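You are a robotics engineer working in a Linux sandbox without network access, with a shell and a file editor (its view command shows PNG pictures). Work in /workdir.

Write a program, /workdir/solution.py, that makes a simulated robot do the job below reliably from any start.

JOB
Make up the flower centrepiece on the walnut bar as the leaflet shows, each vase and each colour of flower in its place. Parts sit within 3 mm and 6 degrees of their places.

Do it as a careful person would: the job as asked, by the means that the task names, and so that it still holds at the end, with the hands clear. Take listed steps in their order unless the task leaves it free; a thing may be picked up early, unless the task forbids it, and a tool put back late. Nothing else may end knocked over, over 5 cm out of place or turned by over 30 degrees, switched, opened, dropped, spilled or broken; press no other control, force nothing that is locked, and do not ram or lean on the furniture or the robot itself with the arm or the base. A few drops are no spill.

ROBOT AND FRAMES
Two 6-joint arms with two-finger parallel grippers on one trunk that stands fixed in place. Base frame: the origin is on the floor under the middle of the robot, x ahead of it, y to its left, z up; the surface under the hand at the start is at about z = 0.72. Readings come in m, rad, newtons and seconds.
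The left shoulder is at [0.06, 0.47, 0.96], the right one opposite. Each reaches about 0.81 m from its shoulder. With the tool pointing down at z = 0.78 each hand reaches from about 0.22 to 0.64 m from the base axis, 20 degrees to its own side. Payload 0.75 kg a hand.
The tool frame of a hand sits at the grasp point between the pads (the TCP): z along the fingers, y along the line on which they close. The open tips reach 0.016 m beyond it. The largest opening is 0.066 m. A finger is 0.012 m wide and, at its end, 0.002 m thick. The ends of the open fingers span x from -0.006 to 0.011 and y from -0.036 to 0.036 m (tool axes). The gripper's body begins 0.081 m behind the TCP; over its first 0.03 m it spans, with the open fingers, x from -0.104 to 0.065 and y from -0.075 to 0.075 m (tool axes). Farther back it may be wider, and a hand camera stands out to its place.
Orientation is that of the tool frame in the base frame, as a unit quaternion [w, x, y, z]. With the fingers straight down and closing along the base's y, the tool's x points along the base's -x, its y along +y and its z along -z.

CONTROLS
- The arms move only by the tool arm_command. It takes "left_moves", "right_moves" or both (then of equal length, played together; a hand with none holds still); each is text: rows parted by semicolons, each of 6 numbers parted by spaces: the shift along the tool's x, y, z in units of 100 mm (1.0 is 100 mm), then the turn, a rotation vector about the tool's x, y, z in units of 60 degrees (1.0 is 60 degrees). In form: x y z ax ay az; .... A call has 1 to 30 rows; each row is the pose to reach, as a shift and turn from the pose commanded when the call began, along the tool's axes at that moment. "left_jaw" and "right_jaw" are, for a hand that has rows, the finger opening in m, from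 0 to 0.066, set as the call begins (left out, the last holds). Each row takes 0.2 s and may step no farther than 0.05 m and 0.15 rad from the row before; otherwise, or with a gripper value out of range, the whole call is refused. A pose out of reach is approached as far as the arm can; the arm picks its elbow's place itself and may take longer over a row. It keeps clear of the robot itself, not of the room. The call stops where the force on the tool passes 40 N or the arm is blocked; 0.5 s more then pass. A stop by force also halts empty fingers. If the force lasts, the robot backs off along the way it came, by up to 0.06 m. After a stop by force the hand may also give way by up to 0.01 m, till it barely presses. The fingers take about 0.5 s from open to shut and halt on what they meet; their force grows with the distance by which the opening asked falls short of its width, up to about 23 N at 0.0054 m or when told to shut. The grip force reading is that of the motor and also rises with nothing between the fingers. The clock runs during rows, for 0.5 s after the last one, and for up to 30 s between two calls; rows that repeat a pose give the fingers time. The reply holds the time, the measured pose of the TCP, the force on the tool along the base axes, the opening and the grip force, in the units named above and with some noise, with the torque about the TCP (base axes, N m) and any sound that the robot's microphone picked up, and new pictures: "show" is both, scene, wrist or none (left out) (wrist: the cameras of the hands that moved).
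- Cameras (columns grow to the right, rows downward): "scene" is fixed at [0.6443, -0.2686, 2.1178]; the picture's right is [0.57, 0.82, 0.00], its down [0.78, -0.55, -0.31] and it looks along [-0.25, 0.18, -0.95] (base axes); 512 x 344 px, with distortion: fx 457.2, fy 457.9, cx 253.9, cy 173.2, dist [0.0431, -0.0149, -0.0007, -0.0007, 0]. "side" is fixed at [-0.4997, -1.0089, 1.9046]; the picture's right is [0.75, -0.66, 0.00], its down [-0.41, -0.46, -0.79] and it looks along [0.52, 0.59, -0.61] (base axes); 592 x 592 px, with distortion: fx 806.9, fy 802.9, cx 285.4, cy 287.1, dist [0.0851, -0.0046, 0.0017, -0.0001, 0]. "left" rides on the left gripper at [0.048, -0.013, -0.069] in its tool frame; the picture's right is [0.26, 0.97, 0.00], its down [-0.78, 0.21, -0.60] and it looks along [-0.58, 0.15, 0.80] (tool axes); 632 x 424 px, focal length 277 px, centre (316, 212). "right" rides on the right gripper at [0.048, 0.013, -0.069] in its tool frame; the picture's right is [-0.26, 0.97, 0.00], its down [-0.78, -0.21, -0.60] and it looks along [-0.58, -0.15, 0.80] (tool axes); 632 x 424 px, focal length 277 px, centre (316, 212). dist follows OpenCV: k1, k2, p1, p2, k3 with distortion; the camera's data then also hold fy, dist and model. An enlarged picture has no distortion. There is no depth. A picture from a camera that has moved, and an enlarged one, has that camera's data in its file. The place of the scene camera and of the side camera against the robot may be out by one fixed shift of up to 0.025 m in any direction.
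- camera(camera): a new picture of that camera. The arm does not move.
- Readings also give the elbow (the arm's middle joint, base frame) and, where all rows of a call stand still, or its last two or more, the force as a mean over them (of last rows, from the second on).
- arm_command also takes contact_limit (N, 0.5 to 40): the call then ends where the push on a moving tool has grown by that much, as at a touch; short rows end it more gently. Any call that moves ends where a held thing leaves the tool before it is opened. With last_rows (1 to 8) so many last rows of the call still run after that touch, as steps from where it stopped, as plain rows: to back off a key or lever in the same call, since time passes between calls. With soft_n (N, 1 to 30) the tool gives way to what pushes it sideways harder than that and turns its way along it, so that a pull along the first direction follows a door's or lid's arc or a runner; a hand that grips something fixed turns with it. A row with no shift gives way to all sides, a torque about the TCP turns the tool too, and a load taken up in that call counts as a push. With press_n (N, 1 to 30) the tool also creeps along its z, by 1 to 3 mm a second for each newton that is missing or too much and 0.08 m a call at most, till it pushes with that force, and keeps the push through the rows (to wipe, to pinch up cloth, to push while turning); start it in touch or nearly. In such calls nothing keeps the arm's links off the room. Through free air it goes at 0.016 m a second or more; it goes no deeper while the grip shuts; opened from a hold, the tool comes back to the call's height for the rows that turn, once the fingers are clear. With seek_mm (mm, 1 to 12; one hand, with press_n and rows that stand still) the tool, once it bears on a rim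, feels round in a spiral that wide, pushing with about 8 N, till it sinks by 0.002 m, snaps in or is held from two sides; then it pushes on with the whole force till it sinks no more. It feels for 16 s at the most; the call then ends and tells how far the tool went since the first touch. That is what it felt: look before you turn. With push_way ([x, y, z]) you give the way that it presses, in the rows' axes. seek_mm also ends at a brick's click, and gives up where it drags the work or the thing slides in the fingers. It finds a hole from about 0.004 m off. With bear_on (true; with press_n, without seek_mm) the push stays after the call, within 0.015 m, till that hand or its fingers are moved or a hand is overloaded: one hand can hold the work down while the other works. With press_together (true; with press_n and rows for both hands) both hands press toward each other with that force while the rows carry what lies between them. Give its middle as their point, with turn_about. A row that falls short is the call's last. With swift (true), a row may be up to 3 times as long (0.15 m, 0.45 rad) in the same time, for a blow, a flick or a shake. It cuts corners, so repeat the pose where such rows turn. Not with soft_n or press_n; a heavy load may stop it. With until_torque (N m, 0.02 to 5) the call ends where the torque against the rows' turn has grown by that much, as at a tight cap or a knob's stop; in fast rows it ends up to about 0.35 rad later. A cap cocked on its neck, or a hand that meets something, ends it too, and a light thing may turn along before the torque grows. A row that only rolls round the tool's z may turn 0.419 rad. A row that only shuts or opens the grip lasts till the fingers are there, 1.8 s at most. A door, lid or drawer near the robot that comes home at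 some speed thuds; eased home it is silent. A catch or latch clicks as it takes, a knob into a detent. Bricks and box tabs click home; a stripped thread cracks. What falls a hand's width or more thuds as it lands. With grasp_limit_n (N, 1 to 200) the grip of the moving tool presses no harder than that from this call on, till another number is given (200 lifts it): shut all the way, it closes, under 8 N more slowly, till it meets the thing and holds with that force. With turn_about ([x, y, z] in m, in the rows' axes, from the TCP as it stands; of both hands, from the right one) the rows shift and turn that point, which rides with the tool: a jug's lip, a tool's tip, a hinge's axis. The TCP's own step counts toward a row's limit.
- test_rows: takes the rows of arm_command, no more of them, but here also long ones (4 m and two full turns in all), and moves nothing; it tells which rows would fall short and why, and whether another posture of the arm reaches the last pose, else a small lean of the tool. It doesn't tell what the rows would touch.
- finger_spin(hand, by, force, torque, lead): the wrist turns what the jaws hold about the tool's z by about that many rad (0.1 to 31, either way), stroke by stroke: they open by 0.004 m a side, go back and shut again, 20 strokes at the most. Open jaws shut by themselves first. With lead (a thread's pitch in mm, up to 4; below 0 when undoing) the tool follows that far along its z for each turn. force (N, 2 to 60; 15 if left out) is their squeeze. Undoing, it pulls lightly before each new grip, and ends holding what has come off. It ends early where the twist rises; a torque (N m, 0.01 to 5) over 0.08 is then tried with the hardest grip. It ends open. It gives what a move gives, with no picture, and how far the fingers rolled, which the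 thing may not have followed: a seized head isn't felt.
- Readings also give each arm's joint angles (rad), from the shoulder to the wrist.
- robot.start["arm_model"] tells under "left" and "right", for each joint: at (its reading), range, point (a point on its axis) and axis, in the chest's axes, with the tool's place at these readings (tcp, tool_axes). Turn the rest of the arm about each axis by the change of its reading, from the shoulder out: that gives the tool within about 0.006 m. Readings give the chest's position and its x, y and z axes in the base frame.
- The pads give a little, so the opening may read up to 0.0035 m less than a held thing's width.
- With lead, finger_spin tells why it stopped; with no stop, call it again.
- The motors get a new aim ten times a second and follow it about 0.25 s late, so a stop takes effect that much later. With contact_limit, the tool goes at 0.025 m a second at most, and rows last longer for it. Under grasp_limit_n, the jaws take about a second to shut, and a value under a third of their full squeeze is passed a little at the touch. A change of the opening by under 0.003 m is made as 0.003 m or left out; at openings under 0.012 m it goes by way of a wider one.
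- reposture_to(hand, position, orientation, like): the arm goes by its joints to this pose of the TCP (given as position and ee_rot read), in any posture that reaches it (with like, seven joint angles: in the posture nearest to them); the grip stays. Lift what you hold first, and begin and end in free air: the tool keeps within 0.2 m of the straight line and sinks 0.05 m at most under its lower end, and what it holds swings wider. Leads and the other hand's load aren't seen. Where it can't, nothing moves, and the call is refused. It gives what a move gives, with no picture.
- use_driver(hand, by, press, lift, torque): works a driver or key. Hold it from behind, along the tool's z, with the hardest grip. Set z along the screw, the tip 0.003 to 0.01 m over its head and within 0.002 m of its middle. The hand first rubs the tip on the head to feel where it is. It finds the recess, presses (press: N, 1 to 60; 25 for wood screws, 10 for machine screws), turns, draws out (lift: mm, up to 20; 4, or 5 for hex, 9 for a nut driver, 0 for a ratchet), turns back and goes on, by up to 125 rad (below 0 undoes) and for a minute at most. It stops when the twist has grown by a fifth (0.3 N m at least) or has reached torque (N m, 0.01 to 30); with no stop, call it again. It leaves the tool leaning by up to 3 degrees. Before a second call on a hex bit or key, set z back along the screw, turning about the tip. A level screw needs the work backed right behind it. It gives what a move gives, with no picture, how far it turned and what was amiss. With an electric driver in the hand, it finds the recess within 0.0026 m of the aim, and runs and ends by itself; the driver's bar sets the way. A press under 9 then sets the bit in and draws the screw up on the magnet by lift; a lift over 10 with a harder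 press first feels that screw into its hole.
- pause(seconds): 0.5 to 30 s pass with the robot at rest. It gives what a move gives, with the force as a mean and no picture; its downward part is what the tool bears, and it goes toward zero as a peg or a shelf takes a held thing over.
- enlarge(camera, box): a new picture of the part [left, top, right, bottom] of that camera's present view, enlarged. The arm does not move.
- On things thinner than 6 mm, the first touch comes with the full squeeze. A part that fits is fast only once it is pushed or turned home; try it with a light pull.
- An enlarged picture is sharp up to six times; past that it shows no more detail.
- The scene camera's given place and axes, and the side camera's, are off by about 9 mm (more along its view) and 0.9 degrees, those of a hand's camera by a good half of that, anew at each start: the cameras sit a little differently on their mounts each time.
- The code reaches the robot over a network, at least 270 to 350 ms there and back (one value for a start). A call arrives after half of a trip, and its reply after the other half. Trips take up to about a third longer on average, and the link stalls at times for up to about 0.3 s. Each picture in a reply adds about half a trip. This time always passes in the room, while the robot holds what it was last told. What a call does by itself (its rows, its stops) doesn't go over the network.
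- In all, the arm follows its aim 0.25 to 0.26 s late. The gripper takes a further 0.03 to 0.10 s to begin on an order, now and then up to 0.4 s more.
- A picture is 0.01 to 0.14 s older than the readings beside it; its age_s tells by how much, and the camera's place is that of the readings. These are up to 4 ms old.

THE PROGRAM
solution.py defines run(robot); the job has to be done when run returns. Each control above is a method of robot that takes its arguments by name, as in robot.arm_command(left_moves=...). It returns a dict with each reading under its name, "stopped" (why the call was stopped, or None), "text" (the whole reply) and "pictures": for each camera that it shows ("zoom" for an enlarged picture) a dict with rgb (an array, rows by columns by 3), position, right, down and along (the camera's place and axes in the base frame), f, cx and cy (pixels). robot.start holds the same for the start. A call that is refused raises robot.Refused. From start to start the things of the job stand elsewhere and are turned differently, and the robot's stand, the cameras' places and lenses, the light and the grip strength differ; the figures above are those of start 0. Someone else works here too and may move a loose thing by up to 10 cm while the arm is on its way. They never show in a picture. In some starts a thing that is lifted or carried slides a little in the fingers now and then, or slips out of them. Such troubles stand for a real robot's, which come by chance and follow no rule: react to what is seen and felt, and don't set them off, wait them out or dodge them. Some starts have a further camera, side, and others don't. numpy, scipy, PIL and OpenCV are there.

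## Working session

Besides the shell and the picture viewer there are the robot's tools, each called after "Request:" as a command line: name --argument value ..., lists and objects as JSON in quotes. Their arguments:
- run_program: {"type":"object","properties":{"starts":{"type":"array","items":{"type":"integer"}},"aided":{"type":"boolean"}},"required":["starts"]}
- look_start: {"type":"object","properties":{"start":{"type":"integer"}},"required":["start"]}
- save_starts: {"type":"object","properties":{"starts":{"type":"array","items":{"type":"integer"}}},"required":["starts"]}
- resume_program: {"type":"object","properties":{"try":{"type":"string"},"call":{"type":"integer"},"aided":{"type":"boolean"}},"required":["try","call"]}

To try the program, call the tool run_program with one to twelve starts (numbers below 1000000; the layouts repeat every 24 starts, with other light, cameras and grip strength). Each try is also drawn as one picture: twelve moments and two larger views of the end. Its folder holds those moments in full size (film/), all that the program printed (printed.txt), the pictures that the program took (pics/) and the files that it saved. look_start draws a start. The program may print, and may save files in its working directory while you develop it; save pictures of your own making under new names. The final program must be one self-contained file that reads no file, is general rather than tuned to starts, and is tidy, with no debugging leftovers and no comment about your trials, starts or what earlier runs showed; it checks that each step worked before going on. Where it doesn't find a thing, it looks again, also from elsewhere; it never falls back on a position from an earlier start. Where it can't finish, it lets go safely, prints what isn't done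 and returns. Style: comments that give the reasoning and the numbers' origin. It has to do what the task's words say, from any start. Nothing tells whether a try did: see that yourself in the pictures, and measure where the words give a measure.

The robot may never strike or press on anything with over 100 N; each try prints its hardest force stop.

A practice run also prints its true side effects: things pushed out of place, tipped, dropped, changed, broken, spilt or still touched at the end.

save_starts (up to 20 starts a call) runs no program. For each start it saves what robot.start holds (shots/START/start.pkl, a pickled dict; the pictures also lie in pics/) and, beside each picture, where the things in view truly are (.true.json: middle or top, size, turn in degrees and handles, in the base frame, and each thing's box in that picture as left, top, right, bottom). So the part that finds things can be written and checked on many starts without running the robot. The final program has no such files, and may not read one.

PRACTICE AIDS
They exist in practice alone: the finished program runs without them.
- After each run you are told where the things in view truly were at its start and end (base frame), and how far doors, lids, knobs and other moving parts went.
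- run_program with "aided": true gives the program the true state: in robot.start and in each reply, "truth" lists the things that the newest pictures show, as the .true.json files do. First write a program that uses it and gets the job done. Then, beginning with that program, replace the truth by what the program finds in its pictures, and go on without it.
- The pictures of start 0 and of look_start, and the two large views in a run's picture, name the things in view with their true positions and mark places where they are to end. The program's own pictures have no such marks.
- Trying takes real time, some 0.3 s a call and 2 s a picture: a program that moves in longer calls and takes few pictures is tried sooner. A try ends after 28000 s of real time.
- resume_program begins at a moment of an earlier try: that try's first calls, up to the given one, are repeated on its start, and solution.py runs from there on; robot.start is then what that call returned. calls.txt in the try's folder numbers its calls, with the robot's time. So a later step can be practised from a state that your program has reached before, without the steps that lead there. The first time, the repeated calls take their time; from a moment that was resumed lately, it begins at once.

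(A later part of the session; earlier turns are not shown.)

```bash
cd /workdir && cat src/f_calib.py src/g_survey.py src/h_plan.py
```

```text
# -------------------------------------------------------------------------------- calibration

CAMERA_IN_TOOL = np.array([0.048, 0, -0.069])
FREE_CAMERA = np.array([0.03] * 3 + [0.1] * 3)  # a spread that leaves a camera's pose to the picture


def camera_ahead(arm, q):
    """Where the hand's camera would be in these postures, and which way it would look."""
    tcp, axes = arm.pose(q)
    return tcp + axes @ (CAMERA_IN_TOOL - [0, 0.013 * arm.out, 0]), axes @ unit(np.array([-0.58, 0.15 * arm.out, 0.80]))


def calibration_postures(arm, bar, count):
    """Postures high over everything from which the bar is in full view, as unlike as possible.

    The first looks straight at the bar with the fingers down, which is the easiest to recognise.
    """
    chance = np.random.default_rng(0)
    tcp = bar.top + chance.uniform([-0.36, -0.3, 0.185], [0.0, 0.3, 0.30], (6000, 3))
    bearing = np.arctan2(*(bar.top - tcp).T[1::-1])
    axes = tool_axes(bearing + chance.uniform(-1.3, 1.3, 6000), chance.uniform(-0.45, 0.65, 6000))
    q = arm.solve(tcp, axes @ turn(0, chance.uniform(-0.4, 0.4, 6000)))
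    eye, ahead = camera_ahead(arm, q)
    off_centre = angle_between(bar.top - eye, ahead)
    # The fingers cover the far half of the picture, so the bar has to lie on the near side.
    near_side = np.einsum("ni,nij->nj", unit(bar.top - eye), arm.pose(q)[1])[:, 0] > -0.5
    good = (arm.room(q) > 0.1) & (off_centre < 0.55) & near_side & (norm(bar.top - eye) < 0.42)
    good &= (abs(q[:, 3]) < 1.3) & (abs(q[:, 5]) < 2.0) & (arm.pose(q)[0][:, 1] * arm.out > -0.15)
    q, ease = q[good], (off_centre + angle_between(axes[..., 2], -UP) + 2 * norm(bar.top - eye))[good]
    chosen = [q[ease.argmin()]]
    while len(chosen) < count:
        chosen.append(q[np.min([norm((q - c) * [3, 2, 1.5, 1, 1.5, 0.7]) for c in chosen], 0).argmax()])
    route = chosen[:1]
    rest = chosen[1:]
    while rest:
        route.append(rest.pop(int(np.argmin([norm(c - route[-1]) for c in rest]))))
    return route


def lock_on(view, bar):
    """Match the bar in a hand's picture with the camera's pose left free; None if that fails."""
    mask = finger_mask(view, 14)
    covered = mask.astype(np.float32)
    for search in (False, True):
        start = view.nudged(first_aim(view, bar, mask)) if search else view
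        sight = Sight(lambda x: (start.nudged(x), bar), range(6),
                      lambda points: sample(covered, start.project(points)) > 0)
        x, _ = fit([sight], np.zeros(6), FREE_CAMERA, (8, 6, 4, 3, 2, 2))
        agreed, shown = sight.agreement(x)
        note("lock", view.arm.side, search, agreed, shown, x)  #DBG
        if agreed > max(120, 0.68 * shown):
            return sight
    return None


def adjust(arms, bar, sights, x, reaches):
    """Fit both arms' calibrations (15 numbers each) and the bar's place (3) to all the pictures."""
    for view, sight in sights:
        first = 15 * arms.index(view.arm)
        sight.model = lambda x, v=view, i=first: (v.at(*v.placed(x[i:i + 15])), bar.moved(x[30:]))
        sight.unknowns = list(range(first, first + 15)) + [30, 31, 32]
    x, _ = fit([sight for _, sight in sights], x, np.r_[CALIBRATION_SPREAD, CALIBRATION_SPREAD, 0.02, 0.02, 0.03],
               reaches)
    for i, arm in enumerate(arms):
        arm.calibration = x[15 * i:15 * i + 15]
    return x


def calibrate(arms, bar):
    """Show the bar to each hand from many postures; returns the bar's true place."""
    x, sights = np.zeros(33), []
    for arm in arms:
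        for q in calibration_postures(arm, bar.moved(x[30:]), 10):
            arm.follow(arm.swing(arm.q, q, count=int(abs(q - arm.q).max() / 0.15) + 3))
            view = arm.look()
            sight = lock_on(view, bar.moved(x[30:]))
            if sight:
                sights.append((view, sight))
                x = adjust(arms, bar, sights, x, (0, 0))
        arm.follow(arm.swing(arm.q, arm.parked()))
    if any(sum(view.arm is arm for view, _ in sights) < 6 for arm in arms):
        raise Setback("too few pictures of the bar to calibrate on")
    x = adjust(arms, bar, sights, x, (0, 2, 2))
    agreed, shown = np.sum([sight.agreement(x) for _, sight in sights], 0)
    note("calibrated", agreed, shown, np.median(abs(np.concatenate([s.misses(x) for _, s in sights]))), x)  #DBG
    if agreed < 0.6 * shown:
        raise Setback("the pictures of the bar do not agree")
    return bar.moved(x[30:])


# ------------------------------------------------------------------------- the view from above

def workplace(bar, step):
    """The xs and ys of the table round the bar: as far as the arms reach, and a margin."""
    return bar.top[0] + np.arange(-0.37, 0.33, step), bar.top[1] + np.arange(-0.62, 0.62, step)


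class SceneCamera:
    def __init__(self, robot):
        self.robot = robot
        self.correction = np.zeros(6)

    def look(self, point=None, size=None):
        if point is None:
            self.whole = View(self.robot.camera(camera="scene")["pictures"]["scene"])
            return self.whole.nudged(self.correction)
        box = self.whole.nudged(self.correction).box_around(point, size)
        return View(self.robot.enlarge(camera="scene", box=box)["pictures"]["zoom"]).nudged(self.correction)

    def calibrate(self, bar):
        """Find the camera's pose from the bar, whose place the hands have measured."""
        seen = spot_bar(self.look(), bar.filled)
        if seen is None:
            raise Setback("the scene camera does not see the bar")
        view = self.look(seen.top, 0.34)
        sight = Sight(lambda x: (view.nudged(x), bar), range(6))
        shift = np.r_[bar.top - seen.top, 0, 0, 0]
        x, _ = fit([sight], shift, [0.02] * 3 + [0.012] * 3, (12, 8, 6, 4, 3, 2, 2))
        agreed, shown = sight.agreement(x)
        note("scene camera", agreed, shown, x)  #DBG
        if agreed < 0.55 * shown:
            raise Setback("the bar is not where the hands saw it")
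        self.correction = np.r_[self.correction[:3] + x[:3],
                                to_rotvec(from_rotvec(x[3:]) @ from_rotvec(self.correction[3:]))]

    def overview(self, bar, around=None):
        """Enlarged pictures joined into one that looks straight down, a millimetre to the pixel.

        It is sharp round the given points, or else all over.
        """
        whole = self.look()
        xs, ys = workplace(bar, 0.001)
        coarse, open_ = whole.plan(xs, ys, TABLE)
        joined = coarse.copy()
        cells = grid(xs[::20], ys[::20], [TABLE])
        wanted = open_[::20, ::20].ravel() & (np.sum(((cells - bar.top)[:, :2] / [0.29, 0.56]) ** 4, 1) < 1)
        if around is not None:
            wanted &= norm(cells[:, None] - [on_level(whole, point, TABLE) for point in around]).min(1) < 0.04
        pixels = whole.project(cells)
        for _ in range(9):
            if wanted.sum() < (25 if around is None else 3):
                break
            box = whole.box_around(cells[len(cells) // 2], 0.42)
            half = (np.array(box[2:]) - box[:2]) / 2 - 3
            covers = np.all(abs(pixels[wanted] - pixels[::3, None]) < half, -1)
            # Cover the outermost cells first, so that no slivers are left over.
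            weight = 1 + 50 * np.sum((cells[wanted] - cells[wanted].mean(0)) ** 2, -1)
            tile, inside = self.look(cells[::3][(covers @ weight).argmax()], 0.42).plan(xs, ys, TABLE)
            gain = coarse[inside].mean(0) / tile[inside].mean(0)  # each picture has its own exposure
            joined[inside] = tile[inside] * gain
            wanted &= ~inside[::20, ::20].ravel()
        f = (whole.eye[2] - TABLE) / 0.001
        corner = (whole.eye[:2] - [xs[0], ys[0]]) / 0.001 + 0.5
        return View({"rgb": joined, "position": whole.eye, "right": [0, 1, 0], "down": [1, 0, 0],
                     "along": [0, 0, -1], "f": f, "cx": corner[1], "cy": corner[0]})


def colours(view):
    """Lightness, greenness and blueness of each pixel as logarithms, less those of the table."""
    r, g, b = np.moveaxis(np.log(view.smooth + 8), -1, 0)
    image = np.dstack([g, g - r, b - r])
    wood = image[::4, ::4].reshape(-1, 3)
    wood = wood[(wood[:, 2] < -0.25) & (wood[:, 1] < 0) & (wood[:, 0] > np.median(wood[:, 0]) - 0.3)]
    return image - np.median(wood, 0)


def round_things(view, xs, ys, z, radii):
    """Where the picture has rings of these radii on the level z: (score, centre), best first."""
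    picture, inside = view.plan(xs, ys, z, np.log(view.smooth + 20))
    gx, gy = (cv2.Sobel(picture, cv2.CV_32F, *order) / 8 for order in ((0, 1), (1, 0)))
    size = np.sum(gx ** 2 + gy ** 2, -1) + 0.02 ** 2
    # Doubling the edges' angle makes it the same for light on dark and for dark on light.
    doubled = np.sum(gx ** 2 - gy ** 2, -1) / size, np.sum(2 * gx * gy, -1) / size
    x, y = np.mgrid[-27:28, -27:28] * (xs[1] - xs[0])
    band = sum(np.exp(-0.5 * ((np.hypot(x, y) - r) / 0.0006) ** 2) / r for r in radii)
    angle = 2 * np.arctan2(y, x)
    score = sum(cv2.filter2D(image * inside, -1, band * wave / band.sum())
                for image, wave in zip(doubled, (np.cos(angle), np.sin(angle))))
    peaks = np.argwhere((score == cv2.dilate(score, np.ones((15, 15)))) & (score > 0.3))
    return sorted(((score[i, j], np.array([xs[i], ys[j], z])) for i, j in peaks), key=lambda p: -p[0])


def colour_round(view, image, centre, radii):
    points = np.vstack([centre + r * ring(24) for r in radii])
    return np.median(sample(image, view.project(points)), 0)


def on_level(view, point, z):
    """The point on the level z that lies behind or before this one in the picture."""
    return view.eye + (point - view.eye) * (z - view.eye[2]) / (point[2] - view.eye[2])


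def spot_parts(view, bar, block, placed):
    """The upright parts that are not yet placed, by the rings on their tops and by their colours."""
    xs, ys = workplace(bar, 0.001)
    image = colours(view)
    found = []
    for score, centre in round_things(view, xs, ys, TABLE + 0.09, (0.009, 0.0128)):
        mouth, rim = (colour_round(view, image, centre, [r]) for r in (0.003, 0.011))
        if score > 0.6 and rim[0] - mouth[0] > 0.35 and rim[2] > 0.1:
            found.append((score + 1, "short" if mouth[1] > 1.1 else "tall", None, centre))
    for score, centre in round_things(view, xs, ys, BLOCK_FLOOR + 0.132, (HEART_RADIUS + 0.0005,)):
        heart, petals = (colour_round(view, image, centre, r) for r in ([0.003], [0.011, 0.014]))
        colour = "red" if petals[1] < -0.9 else "white" if petals[2] > 0 else "yellow"
        in_block = block and block.distance(centre - 0.11 * UP) < 0.005
        if score > 0.6 and heart[2] < -0.4 and -0.2 < heart[1] < 0.7 and in_block:
            found.append((score + 1, "flower", colour, centre))
    # A cup's inner ring passes for a tealight and the other way round, but with a lower score.
    for kind in ("cup", "tealight"):
        radius, height = SHAPES[kind][:2]
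        for score, centre in round_things(view, xs, ys, TABLE + height, (radius - 0.0002,)):
            light, green, blue = colour_round(view, image, centre, [0.006, 0.012])
            if score > 0.62 and abs(green) < 0.5 and (light > 0 or kind == "cup") and bar.distance(centre) > 0.012:
                found.append((score, kind, None, centre))
    parts = []
    for score, kind, colour, centre in sorted(found, key=lambda f: -f[0]):
        floor = BLOCK_FLOOR if kind == "flower" else TABLE
        height = SHAPES[kind][1]
        part = Part(kind, on_level(view, centre, floor + height) - height * UP, colour=colour)
        part.sunk = BLOCK_TOP - BLOCK_FLOOR if kind == "flower" else 0.0
        if all(norm(on_level(view, other.top, centre[2]) - centre) > 0.018 for other in placed + parts):
            parts.append(part)
    return parts


def spot_block(view, bar):
    """The green block that holds the flowers, as a box round all that is green."""
    xs, ys = workplace(bar, 0.002)
    picture, inside = view.plan(xs, ys, BLOCK_TOP, colours(view))
    green = (picture[..., 1] > 0.6) & (picture[..., 2] < 0.9 * picture[..., 1]) & inside
    green = cv2.morphologyEx(green.astype(np.uint8), cv2.MORPH_OPEN, np.ones((4, 4)))
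    green = cv2.morphologyEx(green, cv2.MORPH_CLOSE, np.ones((21, 21)))
    count, labels, stats, _ = cv2.connectedComponentsWithStats(green)
    if count < 2 or stats[1:, cv2.CC_STAT_AREA].max() < 1500:
        return None
    cells = np.argwhere(labels == 1 + stats[1:, cv2.CC_STAT_AREA].argmax())
    middle, size, angle = cv2.minAreaRect(cells.astype(np.float32))
    return Box([xs[0] + 0.002 * middle[0], ys[0] + 0.002 * middle[1], (TABLE + BLOCK_TOP) / 2],
               turn(2, np.radians(angle)), [0.001 * size[0], 0.001 * size[1], (BLOCK_TOP - TABLE) / 2])


def spot_leaflet(view, bar):
    """The leaflet behind the bar, by its lower edge: 0.505 wide, 0.205 high, leaning by 31 degrees."""
    xs, ys = bar.top[0] + np.arange(-0.1, 0.33, 0.002), workplace(bar, 0.002)[1]
    picture, _ = view.plan(xs, ys, TABLE, colours(view))
    paper = ((picture[..., 2] > 0.15) & (abs(picture[..., 1]) < 0.4)).astype(np.float32)
    step = np.roll(paper, -2, 0) - np.maximum(np.roll(paper, 2, 0), np.roll(paper, 8, 0))
    best = (0.4, None)
    for yaw in np.radians(np.arange(-30, 30.1, 0.5)):
        kernel = np.zeros((255, 255), np.float32)
        np.add.at(kernel, tuple(np.round(127 + np.arange(-126, 127)[:, None] * turn(2, yaw)[:2, 1]).astype(int).T), 1 / 253)
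        # Of two edges that are as good, the nearer one is the leaflet and the other the sill.
        score = cv2.filter2D(step, -1, kernel, borderType=cv2.BORDER_CONSTANT) - 0.001 * np.arange(len(xs))[:, None]
        row, column = np.unravel_index(score.argmax(), score.shape)
        if score.max() > best[0]:
            axes = turn(2, yaw) @ turn(1, np.radians(31))
            best = (score.max(), Box([xs[row], ys[column], TABLE] + axes @ [0.03, 0, 0.1025], axes, [0.03, 0.258, 0.105]))
    return best[1]


# ------------------------------------------------------------------------------------ planning

SOCKET_DEPTH = 0.018  # for vases and cups alike
RECESS_DEPTH = 0.0075  # of a cup, for its tealight
BORE_DEPTH = 0.063  # of a vase, for its flower
# How deep each kind is lowered into its hole before it is let go; the rest it slides by itself.
LOWERED = {"tall": 0.014, "short": 0.014, "cup": 0.011, "tealight": 0.004, "flower": BORE_DEPTH}
# A leaning part dips into its hole by radius x lean, about 1.5 mm, and the rim then centres it.
LEAN = {"tall": 0.11, "short": 0.11, "cup": 0.075, "tealight": 0.07, "flower": 0.0}
# A stem has a round end and 5 mm of play in its vase, so a flower always leans on the rim: by 4.5
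# degrees if its foot is in the middle, by 9 if that has slid to the wall.  So it is stood in the
# middle, already leaning back most of the way.
FLOWER_LEAN = 0.05
BACK_OFF = 0.055  # the fingers come and go along their own axis from this far

# For each kind, the ways to hold it: the height over its foot, its thickness there, how far that
# point lies beyond the TCP (low parts are taken with the very tips), and the pitches of the hand in
# degrees (at the last one the camera nearly touches).  A tealight is held so high that the tips'
# lowest corners end level with the cup's rim.  A flower is held by its stem or by its head.
GRASPS = {"tall": [(0.088, 0.026, 0.004, (0, 15, 30, 45, 55, 65, 75)), (0.068, 0.026, 0.004, (30, 45, 55, 65, 75))],
          "short": [(0.062, 0.026, 0.006, (0, 15, 30, 45, 55, 65, 72)), (0.066, 0.026, 0.010, (56, 62, 68, 74))],
          "cup": [(0.028, 0.046, 0.009, (0, 15, 30, 40, 48, 56))],
          "tealight": [(0.0135, 0.038, 0.010, (0,)), (0.0148, 0.038, 0.010, (15,)), (0.0158, 0.038, 0.010, (30, 40, 50))],
          "flower": [(height, 0.004, 0.006, (50, 62, 74)) for height in (0.088, 0.055)]
          + [(0.126, 0.040, 0.004, (0, 20, 35, 50))]}


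class Limb:
    def __init__(self, start, end):
        self.start, self.way = start, end - start

    def distance(self, points):
        share = np.clip((points - self.start) @ self.way / (self.way @ self.way), 0, 1)
        return norm(points - self.start - share[..., None] * self.way) - 0.045


def arm_solids(arm, q=None, width=None):
    q = arm.q if q is None else q
    elbow, wrist, _, _ = links(q)
    return [Hand(*arm.pose(q), arm.width if width is None else width),
            Limb(arm.shoulder, arm.shoulder + elbow), Limb(arm.shoulder + elbow, arm.shoulder + wrist)]


def part_points(part):
    """Points over a part's surface."""
    across = frame_about(part.axis)
    rings = [(part.radius, h) for h in np.linspace(0, part.height, int(part.height / 0.015) + 2)]
    if part.kind == "flower":
        rings += [(HEAD_RADIUS, part.height), (HEAD_RADIUS, part.height - HEAD_HEIGHT)]
    return np.vstack([part.foot + h * part.axis + r * ring(12) @ across.T for r, h in rings])


def clearance(arm, postures, width, solids, load=None):
    """The least gap in each posture between the solids or the table and the hand, the forearm and
    a load (points in tool axes).  The gripper's body is known less well than its tips."""
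    points = hand_points(width)
    doubt, tips = 0.03 * norm(points), np.flatnonzero(points[:, 2] > 0)
    if load is not None:
        points, doubt = np.vstack([points, load]), np.r_[doubt, np.zeros(len(load))]
    elbow, wrist, tcp, axes = links(postures)
    share = np.linspace(0, 1, 7)[:, None]
    points = arm.shoulder + np.concatenate([tcp[:, None] + points @ np.swapaxes(axes, 1, 2),
                                            wrist[:, None] + share * (elbow - wrist)[:, None]], 1)
    doubt = np.r_[doubt, np.full(7, 0.05)]
    points[:, tips, 2] += 0.004  # it does no harm if the tips brush what is under them
    gap = (points[..., 2] - TABLE - doubt).min(1)
    for solid in solids:
        # The whole gripper lies within 0.17 of a point 0.11 behind the TCP.
        near = solid.distance(arm.shoulder + tcp - 0.11 * axes[..., 2]) < 0.24 + 0.2 * isinstance(solid, (Hand, Limb))
        if near.any():
            gap[near] = np.minimum(gap[near], (solid.distance(points[near]) - doubt).min(1))
    return gap


class Grasp:
    """How an arm holds a part; the heading is free at each end, as all parts are round."""

    def __init__(self, arm, height, thickness, beyond, pitch):
        self.arm, self.height, self.thickness, self.beyond = arm, height, thickness, beyond
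        self.name = (arm.side, height, pitch)
        self.axis = UP @ tool_axes(0, np.radians(pitch))  # the part's axis and foot in tool axes
        self.foot = beyond * UP - height * self.axis
        self.worth = 1 - 0.0017 * pitch - 20 * (beyond - 0.004)  # steep and deep grips are firmest
        self.by_stem = thickness < 0.01
        self.opening = thickness + (0.020 if self.by_stem else 0.014)
        self.release = thickness + (0.014 if self.by_stem else 0.008)

    def pose(self, foot, heading, axis=UP):
        """The hand's pose that puts the part there, with the fingers toward the heading."""
        axes = frame_about(self.axis).T
        axes = frame_about(axis) @ turn(2, heading + np.pi / 2 - np.arctan2(axes[1, 1], axes[0, 1])) @ axes
        return foot - axes @ self.foot, axes

    def best_heading(self, part, width, solids, lean=0.0, headings=np.radians(np.arange(-180, 180, 4))):
        """The heading for taking or leaving the part where it is, and its merit (below 0: no way).

        The hand must be clear at the part, backed off from it, and with the part raised out of
        its hole; with a lean, also while the part leans outward by that much over the hole.
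        """
        arm = self.arm
        tcp, axes = self.pose(part.foot, headings, part.axis)
        back, rise = -BACK_OFF * axes[..., 2], part.way_out()
        stages = [(tcp + shift, axes) for shift in (0, 0.4 * back, back, rise / 2, rise)]
        if lean:
            leaning = unit(UP + lean * unit((part.foot - arm.shoulder) * [1, 1, 0]))
            stages += [self.pose(part.foot + shift, headings, leaning) for shift in (rise / 3, rise)]
        q = np.array([arm.solve(*stage) for stage in stages])
        room = np.where(abs(q - q[0]).max((0, 2)) < 1.0, arm.room(q).min(0), -1)
        gap = np.where(room > 0, 1.0, -1.0)
        # The way up from the backed-off place matters under the heads of flowers.
        upward = [arm.solve(tcp + back + height * UP, axes) for height in (0.025, 0.05)]
        for stage, postures in enumerate(list(q) + upward):
            open_ = gap > 0
            if open_.any():
                shut = 3 <= stage < len(q)
                gap[open_] = np.minimum(gap[open_], clearance(arm, postures[open_], self.thickness if shut else width,
                                                              solids + [part] * (self.by_stem and not shut)))
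        merit = np.minimum(gap / 0.007, 1.0) - 0.1 + 0.2 * np.minimum(gap / 0.02, 1.0)
        ease = (0.5 + 0.5 * np.minimum(room / 0.35, 1)) * (1 - 0.03 * abs(q[0, :, 5]))
        merit = np.where(merit > 0, merit * ease, -1)
        return merit.max(), headings[merit.argmax()]


def grasps_for(arm, kind):
    return [Grasp(arm, *where, pitch) for *where, pitches in GRASPS[kind] for pitch in pitches]
```

```bash
cd /workdir && cat src/i_table.py src/j_skills.py
```

```text
# ------------------------------------------------------------------- moving about and measuring

class Workplace:
    """What is known of the table, and the ways of moving over it and of looking at it."""

    def __init__(self, robot):
        self.robot = robot
        self.arms = [Arm(robot, "left"), Arm(robot, "right")]
        self.camera = SceneCamera(robot)
        self.bar = self.block = self.leaflet = None
        self.parts = []
        # The platform that the arms stand on, with the 0.02 that the robot keeps from it.
        self.bounds = [Box([-0.1, 0, 0.79], np.eye(3), [0.3, 0.62, 0.065])]

    def other(self, arm):
        return self.arms[1 - self.arms.index(arm)]

    def things(self, *without):
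        for arm in self.arms:
            if arm.held:
                arm.carried()
        names = [getattr(thing, "name", thing) for thing in without]
        return [t for t in [self.bar, self.block, self.leaflet] + self.parts + self.bounds
                if t and getattr(t, "name", t) not in names]

    def seat(self, kind, index):
        """A part of that kind as it will stand at that socket."""
        floor = self.bar.socket(index) - SOCKET_DEPTH * UP
        depth, under = {"tealight": (RECESS_DEPTH, "cup"),
                        "flower": (BORE_DEPTH, "tall" if index % 2 else "short")}.get(kind, (SOCKET_DEPTH, None))
        part = Part(kind, floor + (SHAPES[under][1] - depth if under else 0) * UP)
        part.sunk, part.place = depth, index
        if kind == "flower":
            part.foot += 0.0005 * self.bar.axes[:, 1]
            part.axis = unit(UP + FLOWER_LEAN * self.bar.axes[:, 1])
        return part

    def set_bar(self, bar):
        """Note a new place of the bar, and of all that rides on it."""
        placed = [part for part in self.parts if part.place is not None]
        for part in placed:
            part.foot = part.foot + bar.socket(part.place) - self.bar.socket(part.place)
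        self.bar, bar.filled = bar, tuple(part.place for part in placed)

    def park(self, *arms):
        for arm in arms:
            if abs(arm.q - arm.parked()).max() > 0.1:
                self.travel(arm, arm.parked())
            if not arm.aim_known:
                arm.settle_at(arm.parked())

    def way(self, arm, goal, width):
        """Up, across and down again, no higher than it takes to pass everything by 0.015.

        Returns the postures and by how much the worst of them is clearer than it has to be.
        """
        solids = self.things(arm.held) + arm_solids(self.other(arm))
        load = part_points(arm.held.at(arm.grasp.foot, arm.grasp.axis)) if arm.held else None
        ends = clearance(arm, np.array([arm.q, goal]), width, solids, load)
        best = (-np.inf, None)
        for height in np.arange(0.78, 1.18, 0.03):
            up, down = arm.raised(arm.q, height), arm.raised(goal, height)[::-1]
            across = arm.swing(up[-1], down[0], count=int(abs(up[-1] - down[0]).max() / 0.1) + 4)
            path = np.vstack([up, across, down])
            gap = clearance(arm, path, width, solids, load)
            wanted = np.r_[np.full(len(up), min(ends[0] - 0.002, 0.004)), np.full(len(across), 0.015),
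                           np.full(len(down), min(ends[1] - 0.002, 0.006))]
            spare = min((gap - wanted).min(), (arm.room(path).min() + 0.14) / 5)
            if abs(np.diff(path, axis=0)).max() < 0.9 and spare > best[0]:
                best = (spare, list(path[1:]) + [goal])
            if best[0] >= 0:
                break
        note("way", arm.side, height, best[0])  #DBG
        return best

    def travel(self, arm, goal, jaw=None):
        width = arm.width if jaw is None else max(jaw, arm.width)
        spare, path = self.way(arm, goal, width)
        other = self.other(arm)
        if spare < 0 and not other.held and abs(other.q - other.parked()).max() > 0.1:
            room, out_of_the_way = self.way(other, other.parked(), other.width)
            if room > spare:
                other.follow(out_of_the_way)
                spare, path = self.way(arm, goal, width)
        if spare < -0.008:
            raise Setback("no clear way for the %s arm" % arm.side)
        arm.follow(path, jaw=jaw)

    def watch(self, arm, targets, bearing, slope):
        """Bring this arm's camera to where it sees the target points, if it can be along that
        bearing (or against it) and looking down by that slope."""
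        solids = self.things() + arm_solids(self.other(arm))
        middle = targets.mean(0)
        bearings, slopes, distance, short = grid(np.radians(np.arange(-110, 111, 10)), np.radians([20, 28, 36, 46, 56]),
                                                 [0.17, 0.21, 0.26, 0.33, 0.42], np.radians([10, 22])).T
        bearings = bearings + np.arctan2(*(middle - arm.shoulder)[1::-1])
        ray = np.stack([np.cos(bearings) * np.cos(slopes), np.sin(bearings) * np.cos(slopes), -np.sin(slopes)], 1)
        # The camera looks 36 degrees ahead of the fingers; the target is to lie short of its axis.
        axes = tool_axes(bearings, np.radians(90 - 36) - slopes + short)
        q = arm.solve(middle - distance[:, None] * ray - axes @ CAMERA_IN_TOOL, axes)
        merit = (abs(np.cos(bearings - bearing)) - 1.5 * distance - abs(slopes - slope) + np.minimum(arm.room(q), 0.2)
                 - 0.04 * abs(q - arm.q).max(1))
        good = []
        for i in np.argsort(-merit):
            if len(good) > 3 and merit[i] < sorted(good)[-4][0]:
                break
            if arm.room(q[i]) > 0.03 and clearance(arm, q[i:i + 1], JAW_MAX, solids)[0] > 0.022:
                eye = camera_ahead(arm, q[i])[0]
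                hidden = shadow(eye, solids + [Hand(*arm.pose(q[i]), JAW_MAX, True)], -0.001)(targets)
                good.append((merit[i] - 2 * hidden.mean(), i))
        for score, i in sorted(good, reverse=True)[:12]:
            spare, path = self.way(arm, q[i], JAW_MAX)
            if spare > -0.003:
                note("watch", arm.side, score, distance[i], np.degrees([bearings[i] - bearing, slopes[i]]))  #DBG
                arm.follow(path, jaw=JAW_MAX)
                return arm.look()
        raise Setback("the %s hand finds no place to look from" % arm.side)

    def hidden_from(self, view, thing):
        """A test for the points of a thing that others cover in this picture."""
        hands = [Hand(*view.arm.pose(view.joints + view.arm.calibration[:6]), view.width, True),
                 Hand(*self.other(view.arm).pose(), self.other(view.arm).width)]
        return shadow(view.eye, self.things(thing) + hands, 0.001)

    def search(self, views, groups, shifts):
        """Of groups of parts, each tried at all the shifts, the one that lies best along the edges.

        The groups hold the same parts in different poses; what covers them is taken from the first.
        """
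        scores = np.zeros((len(groups), len(shifts)))
        for view in views:
            directions = edge_directions(view, max(1.0, 0.0006 * view.scale(groups[0][0].middle)))
            keeps = [~self.hidden_from(view, part)(part.outline(view.eye).points) for part in groups[0]]
            for row, group in zip(scores, groups):
                for part, keep in zip(group, keeps):
                    row += edge_scores(view, directions, part.outline(view.eye), keep, shifts)
        group, shift = np.unravel_index(scores.argmax(), scores.shape)
        return [part.at(part.foot + shifts[shift], part.axis) for part in groups[group]]

    def search_tips(self, views, part, height, most, shifts):
        """The best of a part's poses when it is tipped by up to most about that height, and shifted."""
        steps = np.arange(-most, most + 0.001, 0.0022 / max(height, part.height - height, part.radius))
        tips = sorted((tip for tip in grid(steps, steps) if norm(tip) <= most), key=norm)
        return self.search(views, [[part.tipped(tip, height)] for tip in tips], shifts)[0]

    def measure(self, part, views, spread, socket=None, reaches=(5, 3, 2, 2)):
        """Fit a part to pictures; spread is that of its shift and tip.  If a socket is named, the
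        bar and what already stands in that socket are fitted with it.

        Each camera is given the little freedom that the calibration leaves.  Returns the part as
        measured and the share of its outline that agreed.
        """
        snap("measure", self, part, views, spread, socket, reaches)  #DBG
        bar = self.bar
        models = [(part, lambda x: part.moved(x[:5]), [0, 1, 2, 3, 4])]
        if socket is not None:
            models.append((bar, lambda x: bar.moved(x[5:8]), [5, 6, 7]))
            for under in [p for p in self.parts if p.place == socket and p.kind != part.kind][:1]:
                models.append((under, lambda x: under.at(under.foot + bar.moved(x[5:8]).socket(socket)
                                                         - bar.socket(socket), under.axis), [5, 6, 7]))
        sights = []
        for (thing, model, unknowns), (i, view) in itertools.product(models, enumerate(views)):
            own = list(range(8 + 6 * i, 14 + 6 * i))
            sights.append(Sight(lambda x, v=view, k=own, m=model: (v.nudged(x[k]), m(x)),
                                unknowns + own, self.hidden_from(view, thing)))
        freedom = [[0.0004 if view.arm.held else 0.0008] * 3 + [0.002] * 3 for view in views]
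        spread = np.r_[spread, 0.002, 0.002, 0.004, np.ravel(freedom)]
        x, _ = fit(sights, np.zeros(len(spread)), spread, reaches)
        counts = np.array([sight.agreement(x) for sight in sights])
        note("measure", part.kind, counts.tolist(), (1000 * x[:5 if socket is None else 8]).round(1))  #DBG
        _S['last'] = sights, x  #DBG
        if socket is not None:
            agreed, shown = counts[len(views):].sum(0)
            if shown > 60 and agreed < 0.4 * shown:
                raise Setback("the bar is not where it was")
            self.set_bar(bar.moved(x[5:8]))
        agreed, shown = counts[:len(views)].sum(0)
        return part.moved(x[:5]), agreed / max(shown, 30)


# ------------------------------------------------------------------------- taking and placing

WIDE = (10, 6, 4, 3, 2, 2)  # reaches in pixels for a fit that may start 3 mm off
NO_SHIFT = np.zeros((1, 3))


def around(part):
    """A few points just outside a part, to be kept in sight."""
    return np.vstack([part.foot + h * part.axis + (part.radius + 0.002) * ring(6) @ frame_about(part.axis).T
                      for h in np.linspace(part.sunk + 0.004, part.height + 0.002, 3)])


def level_shifts(most):
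    steps = np.arange(-most, most + 0.0001, 0.001)
    return grid(steps, steps, [0])


class Worker(Workplace):
    def locate(self, part, views, group):
        """Measure a part at rest.  Its group shares the error that the scene camera left."""
        found = self.search(views, [group], level_shifts(0.014))
        seen, tip = found[group.index(part)], 0.002
        if part.kind == "flower":  # from above only its head was seen, and it leans by 3 degrees
            seen, tip = self.search_tips(views, seen, HEART_HEIGHT, 0.075, level_shifts(0.004)), 0.03
        seen, share = self.measure(seen, views, [0.003, 0.003, 0.0007, tip, tip])
        if share < 0.55:
            raise Setback("the %s is not where it was" % part.kind)
        note("locate", (1000 * (seen.foot - part.foot)).round(1), share)  #DBG
        for known, moved in zip(group, found):
            known.foot = moved.foot
        part.foot, part.axis = seen.foot, seen.axis

    def take(self, part, grasp, heading):
        """Look at a part from above, measure it again from close by, grip it and lift it clear."""
        arm = grasp.arm
        # A thin stem shows only its bearing, so the first look at it is from another side.
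        flower = part.kind == "flower"
        first = self.watch(arm, around(part), heading + flower * np.pi / 2, 0.9)
        self.locate(part, [first], [p for p in self.parts if p is part or p.place is None and part.place is None
                                    and norm(p.foot - part.foot) < 0.13])
        merit, heading = grasp.best_heading(part, grasp.opening, self.things(part))
        note("take", part.kind, grasp.name, np.degrees(heading).round(), merit)  #DBG
        if merit < 0:
            raise Setback("no room for the fingers at the %s" % part.kind)
        self.come_near(part, grasp, heading)
        self.locate(part, [arm.look()] + [first] * flower, [part])
        self.close_on(part, grasp, heading)
        part.place = None
        self.set_bar(self.bar)
        tcp, axes = arm.pose()
        arm.glide(tcp + part.way_out(), axes, 0.005, free=not part.sunk)
        part.sunk = 0.0

    def come_near(self, part, grasp, heading):
        tcp, axes = grasp.pose(part.foot, heading, part.axis)
        self.travel(grasp.arm, grasp.arm.solve(tcp - BACK_OFF * axes[:, 2], axes), jaw=grasp.opening)

    def close_on(self, part, grasp, heading):
        arm = grasp.arm
        tcp, axes = grasp.pose(part.foot, heading, part.axis)
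        arm.home_in(tcp - 0.8 * BACK_OFF * axes[:, 2], axes, 0.002, tries=3)
        arm.glide(tcp, axes, 0.006)
        arm.home_in(tcp, axes, 0.0012)
        arm.set_jaw(0)
        note("shut", (1000 * (arm.pose()[0] - tcp) @ axes).round(1), arm.width)  #DBG
        arm.grasp = copy.copy(grasp)
        if not self.fits(arm):
            self.back_off(arm, grasp.opening)
            raise Setback("the fingers did not close on the %s" % part.kind)
        arm.hold(part)
        arm.grasp.foot[1] -= (arm.grasp.foot + grasp.height * arm.grasp.axis)[1]  # the fingers centre it

    @staticmethod
    def fits(arm):
        """Whether the fingers' opening is that of the part; their pads give by up to 0.0035."""
        return max(arm.grasp.thickness - 0.0045, 0.0005) < arm.width < arm.grasp.thickness + 0.003

    @staticmethod
    def back_off(arm, opening):
        arm.set_jaw(opening)
        tcp, axes = arm.pose()
        arm.glide(tcp - BACK_OFF * axes[:, 2], axes)

    def both_views(self, arm, part):
        middle = part.foot + (part.sunk + min((part.height - part.sunk) / 2, 0.04)) * part.axis
        return [arm.look(), self.other(arm).look(middle, 0.14)]

    def check_grip(self, arm, socket=None):
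        """Measure how the held part lies in the fingers, with the cameras of both hands."""
        views = self.both_views(arm, arm.carried())
        part = arm.carried()
        if not self.fits(arm):
            raise Setback("the %s is no longer in the fingers" % part.kind)
        spread = [0.002] * 3 + [0.03] * 2
        best = self.measure(part, views, spread, socket, WIDE)
        if best[1] < 0.78:  # the pads may have tipped it
            found = self.search_tips(views, part, arm.grasp.height, 0.12, NO_SHIFT)
            best = max(best, self.measure(found, views, spread, socket), key=lambda m: m[1])
        if best[1] < 0.72:  # it may have slid between the pads and turned about the line that joins them
            tcp, axes = arm.pose()
            pivot = tcp + arm.grasp.beyond * axes[:, 2]
            turns = [from_rotvec(angle * axes[:, 1]) for angle in sorted(np.arange(-0.9, 0.91, 0.025), key=abs)]
            steps = np.arange(-0.021, 0.0211, 0.001)
            found, = self.search(views, [[part.at(pivot + r @ (part.foot - pivot), r @ part.axis)] for r in turns],
                                 grid(steps, [0], steps) @ axes.T)
            best = max(best, self.measure(found, views, spread, socket), key=lambda m: m[1])
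        if best[1] < 0.45:
            raise Setback("the %s cannot be made out in the fingers" % part.kind)
        slid = norm(best[0].foot - part.foot) > 0.004 or angle_between(best[0].axis, part.axis) > 0.09
        part.foot, part.axis = best[0].foot, best[0].axis
        arm.hold(part)
        return slid

    def bring_over(self, arm, goal, heading, axis=UP):
        """Hold the part over its goal, with the other hand's camera watching from the side."""
        mouth = goal.foot + goal.sunk * UP
        # The gap allows for a part that has slid down in the fingers on the way.
        self.travel(arm, arm.solve(*arm.grasp.pose(mouth + 0.022 * UP, heading, axis)))
        targets = np.vstack([mouth + h * UP + (goal.radius + 0.003) * ring(6) for h in (0.003, 0.018, 0.03)])
        self.watch(self.other(arm), targets, heading + np.pi / 2, 0.45)
        if self.check_grip(arm, goal.place):
            raise Replan()

    def let_go(self, arm):
        arm.carried()
        arm.held = None
        self.back_off(arm, arm.grasp.release)

    @staticmethod
    def set_down(arm, level):
        """Lower the held part till its foot bears lightly on that level: 2 mm on is about 0.3 N."""
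        drop = arm.carried().foot[2] - level + 0.002
        arm.follow(arm.shifted(arm.grasp.foot, np.linspace(0.2, 1, 5)[:, None] * -drop * UP, (0, 1, 1)), free=False)

    def stand_down(self, arm, goal, heading):
        """Stand the held part on the table."""
        part = arm.held
        self.bring_over(arm, goal, heading)
        arm.glide(*arm.grasp.pose(goal.foot + 0.005 * UP, heading), 0.004)
        arm.home_in(*arm.grasp.pose(goal.foot + 0.005 * UP, heading), 0.002, arm.grasp.foot, 4)
        self.set_down(arm, TABLE)
        note("stood", (1000 * (arm.carried().foot - goal.foot)).round(1), np.degrees(part.axis[:2]).round(1))  #DBG
        self.let_go(arm)
        part.foot[2], part.axis = TABLE, UP

    def insert(self, arm, goal, heading, lean):
        """Put the held vase, cup or tealight into its hole.

        The play is less than the arm's own scatter.  So the part is leant, its low edge is dipped
        into the hole a little short of the far wall and slid against that wall with about 1 N;
        the rim centres it and it drops in.  Only then is it stood upright and lowered.
        """
        part, grasp = arm.held, arm.grasp
        way = np.sign(lean) * unit((goal.foot - arm.shoulder) * [1, 1, 0])
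        axis = unit(UP + abs(lean) * way)
        depth = LOWERED[part.kind]
        self.bring_over(arm, goal, heading, axis)

        def mouth():
            return self.seat(part.kind, goal.place).foot + goal.sunk * UP

        def state(tag):  #DBG
            F = turn(2, arm.q[0])  #DBG
            note(tag, (1000 * (arm.carried().foot - mouth()) @ F).round(1), np.degrees(part.axis @ F)[:2].round(1))  #DBG
        note("insert", part.kind, goal.place, arm.side, lean, arm.q.round(2))  #DBG
        for attempt in range(5):
            arm.glide(*grasp.pose(mouth() + 0.006 * UP - 0.0025 * way, heading, axis), 0.004)
            if self.check_grip(arm, goal.place):
                raise Replan()
            arm.home_in(*grasp.pose(mouth() + 0.005 * UP - 0.0025 * way, heading, axis), [0.001, 0.0005, 0.002],
                        grasp.foot, 14)
            state("home")  #DBG
            down = (mouth()[2] - 0.0065 - arm.carried().foot[2]) * UP
            shifts = [share * down for share in (0.2, 0.4, 0.6, 0.8, 1, 1)]
            shifts += [down + slide * way for slide in np.linspace(0.0006, 0.006, 10)]
            arm.follow(arm.shifted(grasp.foot, shifts, (0, 1, 1)), free=False)
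            state("slid")  #DBG
            if (mouth() - arm.carried().foot)[2] > 0.002:
                if part.kind != "tealight":  # which has play enough to lie down by itself
                    arm.glide(*grasp.pose(mouth() - depth * UP, heading), 0.003, free=False)
                    state("upright")  #DBG
                part.sunk = (mouth() - arm.carried().foot)[2]
                self.check_grip(arm, goal.place)
                state("seen")  #DBG
                off = arm.carried().foot - mouth()
                if off[2] < -0.4 * depth and norm(off[:2]) < 0.0025 and part.axis[2] > np.cos(0.1 + LEAN["tealight"] * (depth < 0.01)):
                    note("inserted", part.kind, goal.place, attempt)  #DBG
                    return
            part.sunk = 0.0
            tcp, axes = arm.pose()
            arm.glide(tcp + (mouth()[2] + 0.008 - arm.carried().foot[2]) * part.axis, axes, 0.003, free=False)
        raise Setback("the %s would not go in" % part.kind)

    def plant(self, arm, goal, heading):
        """Lower the held flower into its vase and stand its foot in the middle of the bottom."""
        part, grasp = arm.held, arm.grasp
        self.bring_over(arm, goal, heading)

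        def over(height, axis):
            return grasp.pose(self.seat("flower", goal.place).foot + height * UP, heading, axis)

        def state(tag):  #DBG
            note(tag, (1000 * (arm.carried().foot - self.seat("flower", goal.place).foot) @ self.bar.axes).round(1), np.degrees(part.axis @ self.bar.axes)[:2].round(1))  #DBG
        note("insert", part.kind, goal.place, arm.side, 0, arm.q.round(2))  #DBG
        arm.glide(*over(BORE_DEPTH + 0.008, UP), 0.004)
        if self.check_grip(arm, goal.place):
            raise Replan()
        arm.home_in(*over(BORE_DEPTH + 0.006, UP), 0.0015, grasp.foot, 6)
        arm.glide(*over(0.006, goal.axis), 0.005)
        state("lowered")  #DBG
        part.sunk = BORE_DEPTH - 0.006
        self.check_grip(arm, goal.place)
        state("seen")  #DBG
        off = arm.carried().foot - self.seat("flower", goal.place).foot
        if norm(off[:2]) > 0.006 or off[2] > 0.02:
            tcp, axes = arm.pose()
            part.sunk = 0.0
            arm.glide(tcp + (BORE_DEPTH + 0.01) * UP, axes, 0.005, free=False)
            raise Setback("the stem missed the vase")
        arm.home_in(*over(0.004, goal.axis), [0.0006, 0.0006, 0.002], grasp.foot, 14)
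        state("home")  #DBG
        self.set_down(arm, goal.foot[2])
        state("down")  #DBG
        note("inserted", part.kind, goal.place, 0)  #DBG

    def judge(self, part, views):
        """Measure a part that was left at its place, and note whether it sits as it should."""
        goal = self.seat(part.kind, part.place)
        part.sunk = goal.sunk
        if part.kind == "flower":
            found = self.search_tips(views, part.at(goal.foot, UP), BORE_DEPTH, 0.18, level_shifts(0.006))
        else:
            found = self.search_tips(views, part.at(goal.foot, UP), 0, 0.24, grid([0], [0], np.arange(0, 0.016, 0.001)))
        seen, share = self.measure(found, views, [0.002, 0.002, 0.002, 0.05, 0.05], part.place)
        off, tilt = seen.foot - self.seat(part.kind, part.place).foot, angle_between(seen.axis, UP)
        note("END", part.kind, part.place, (1000 * off @ self.bar.axes).round(1), np.degrees(seen.axis @ self.bar.axes)[:2].round(1), share)  #DBG
        if share < 0.5:
            return False
        # The job allows 3 mm and 6 degrees; the rest is left for the error of this measurement.
        part.seated = abs(off[2]) < 0.002 and norm(off[:2]) < 0.0025 and tilt < np.radians(5.5)
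        if part.seated and part.kind != "flower":
            seen = self.seat(part.kind, part.place)
        part.foot, part.axis = seen.foot, seen.axis
        return True

    def hand_over(self, giver, spot, heading, grasp):
        """Pass the held flower to the other hand, in the air."""
        part, taker = giver.held, grasp.arm
        self.travel(giver, giver.solve(*giver.grasp.pose(spot, heading)))
        self.watch(taker, around(giver.carried()), heading + np.pi / 2, 0.35)
        if self.check_grip(giver):
            raise Replan()
        giver.home_in(*giver.grasp.pose(spot, heading), 0.004, tries=2)
        merit, heading = grasp.best_heading(giver.carried(), grasp.opening, self.things(part) + arm_solids(giver))
        note("hand over", merit, grasp.name, giver.grasp.name)  #DBG
        if merit < 0:
            raise Setback("no room to take the flower over")
        self.come_near(part, grasp, heading)
        if self.check_grip(giver):
            raise Replan()
        self.close_on(part, grasp, heading)
        self.let_go(giver)
```

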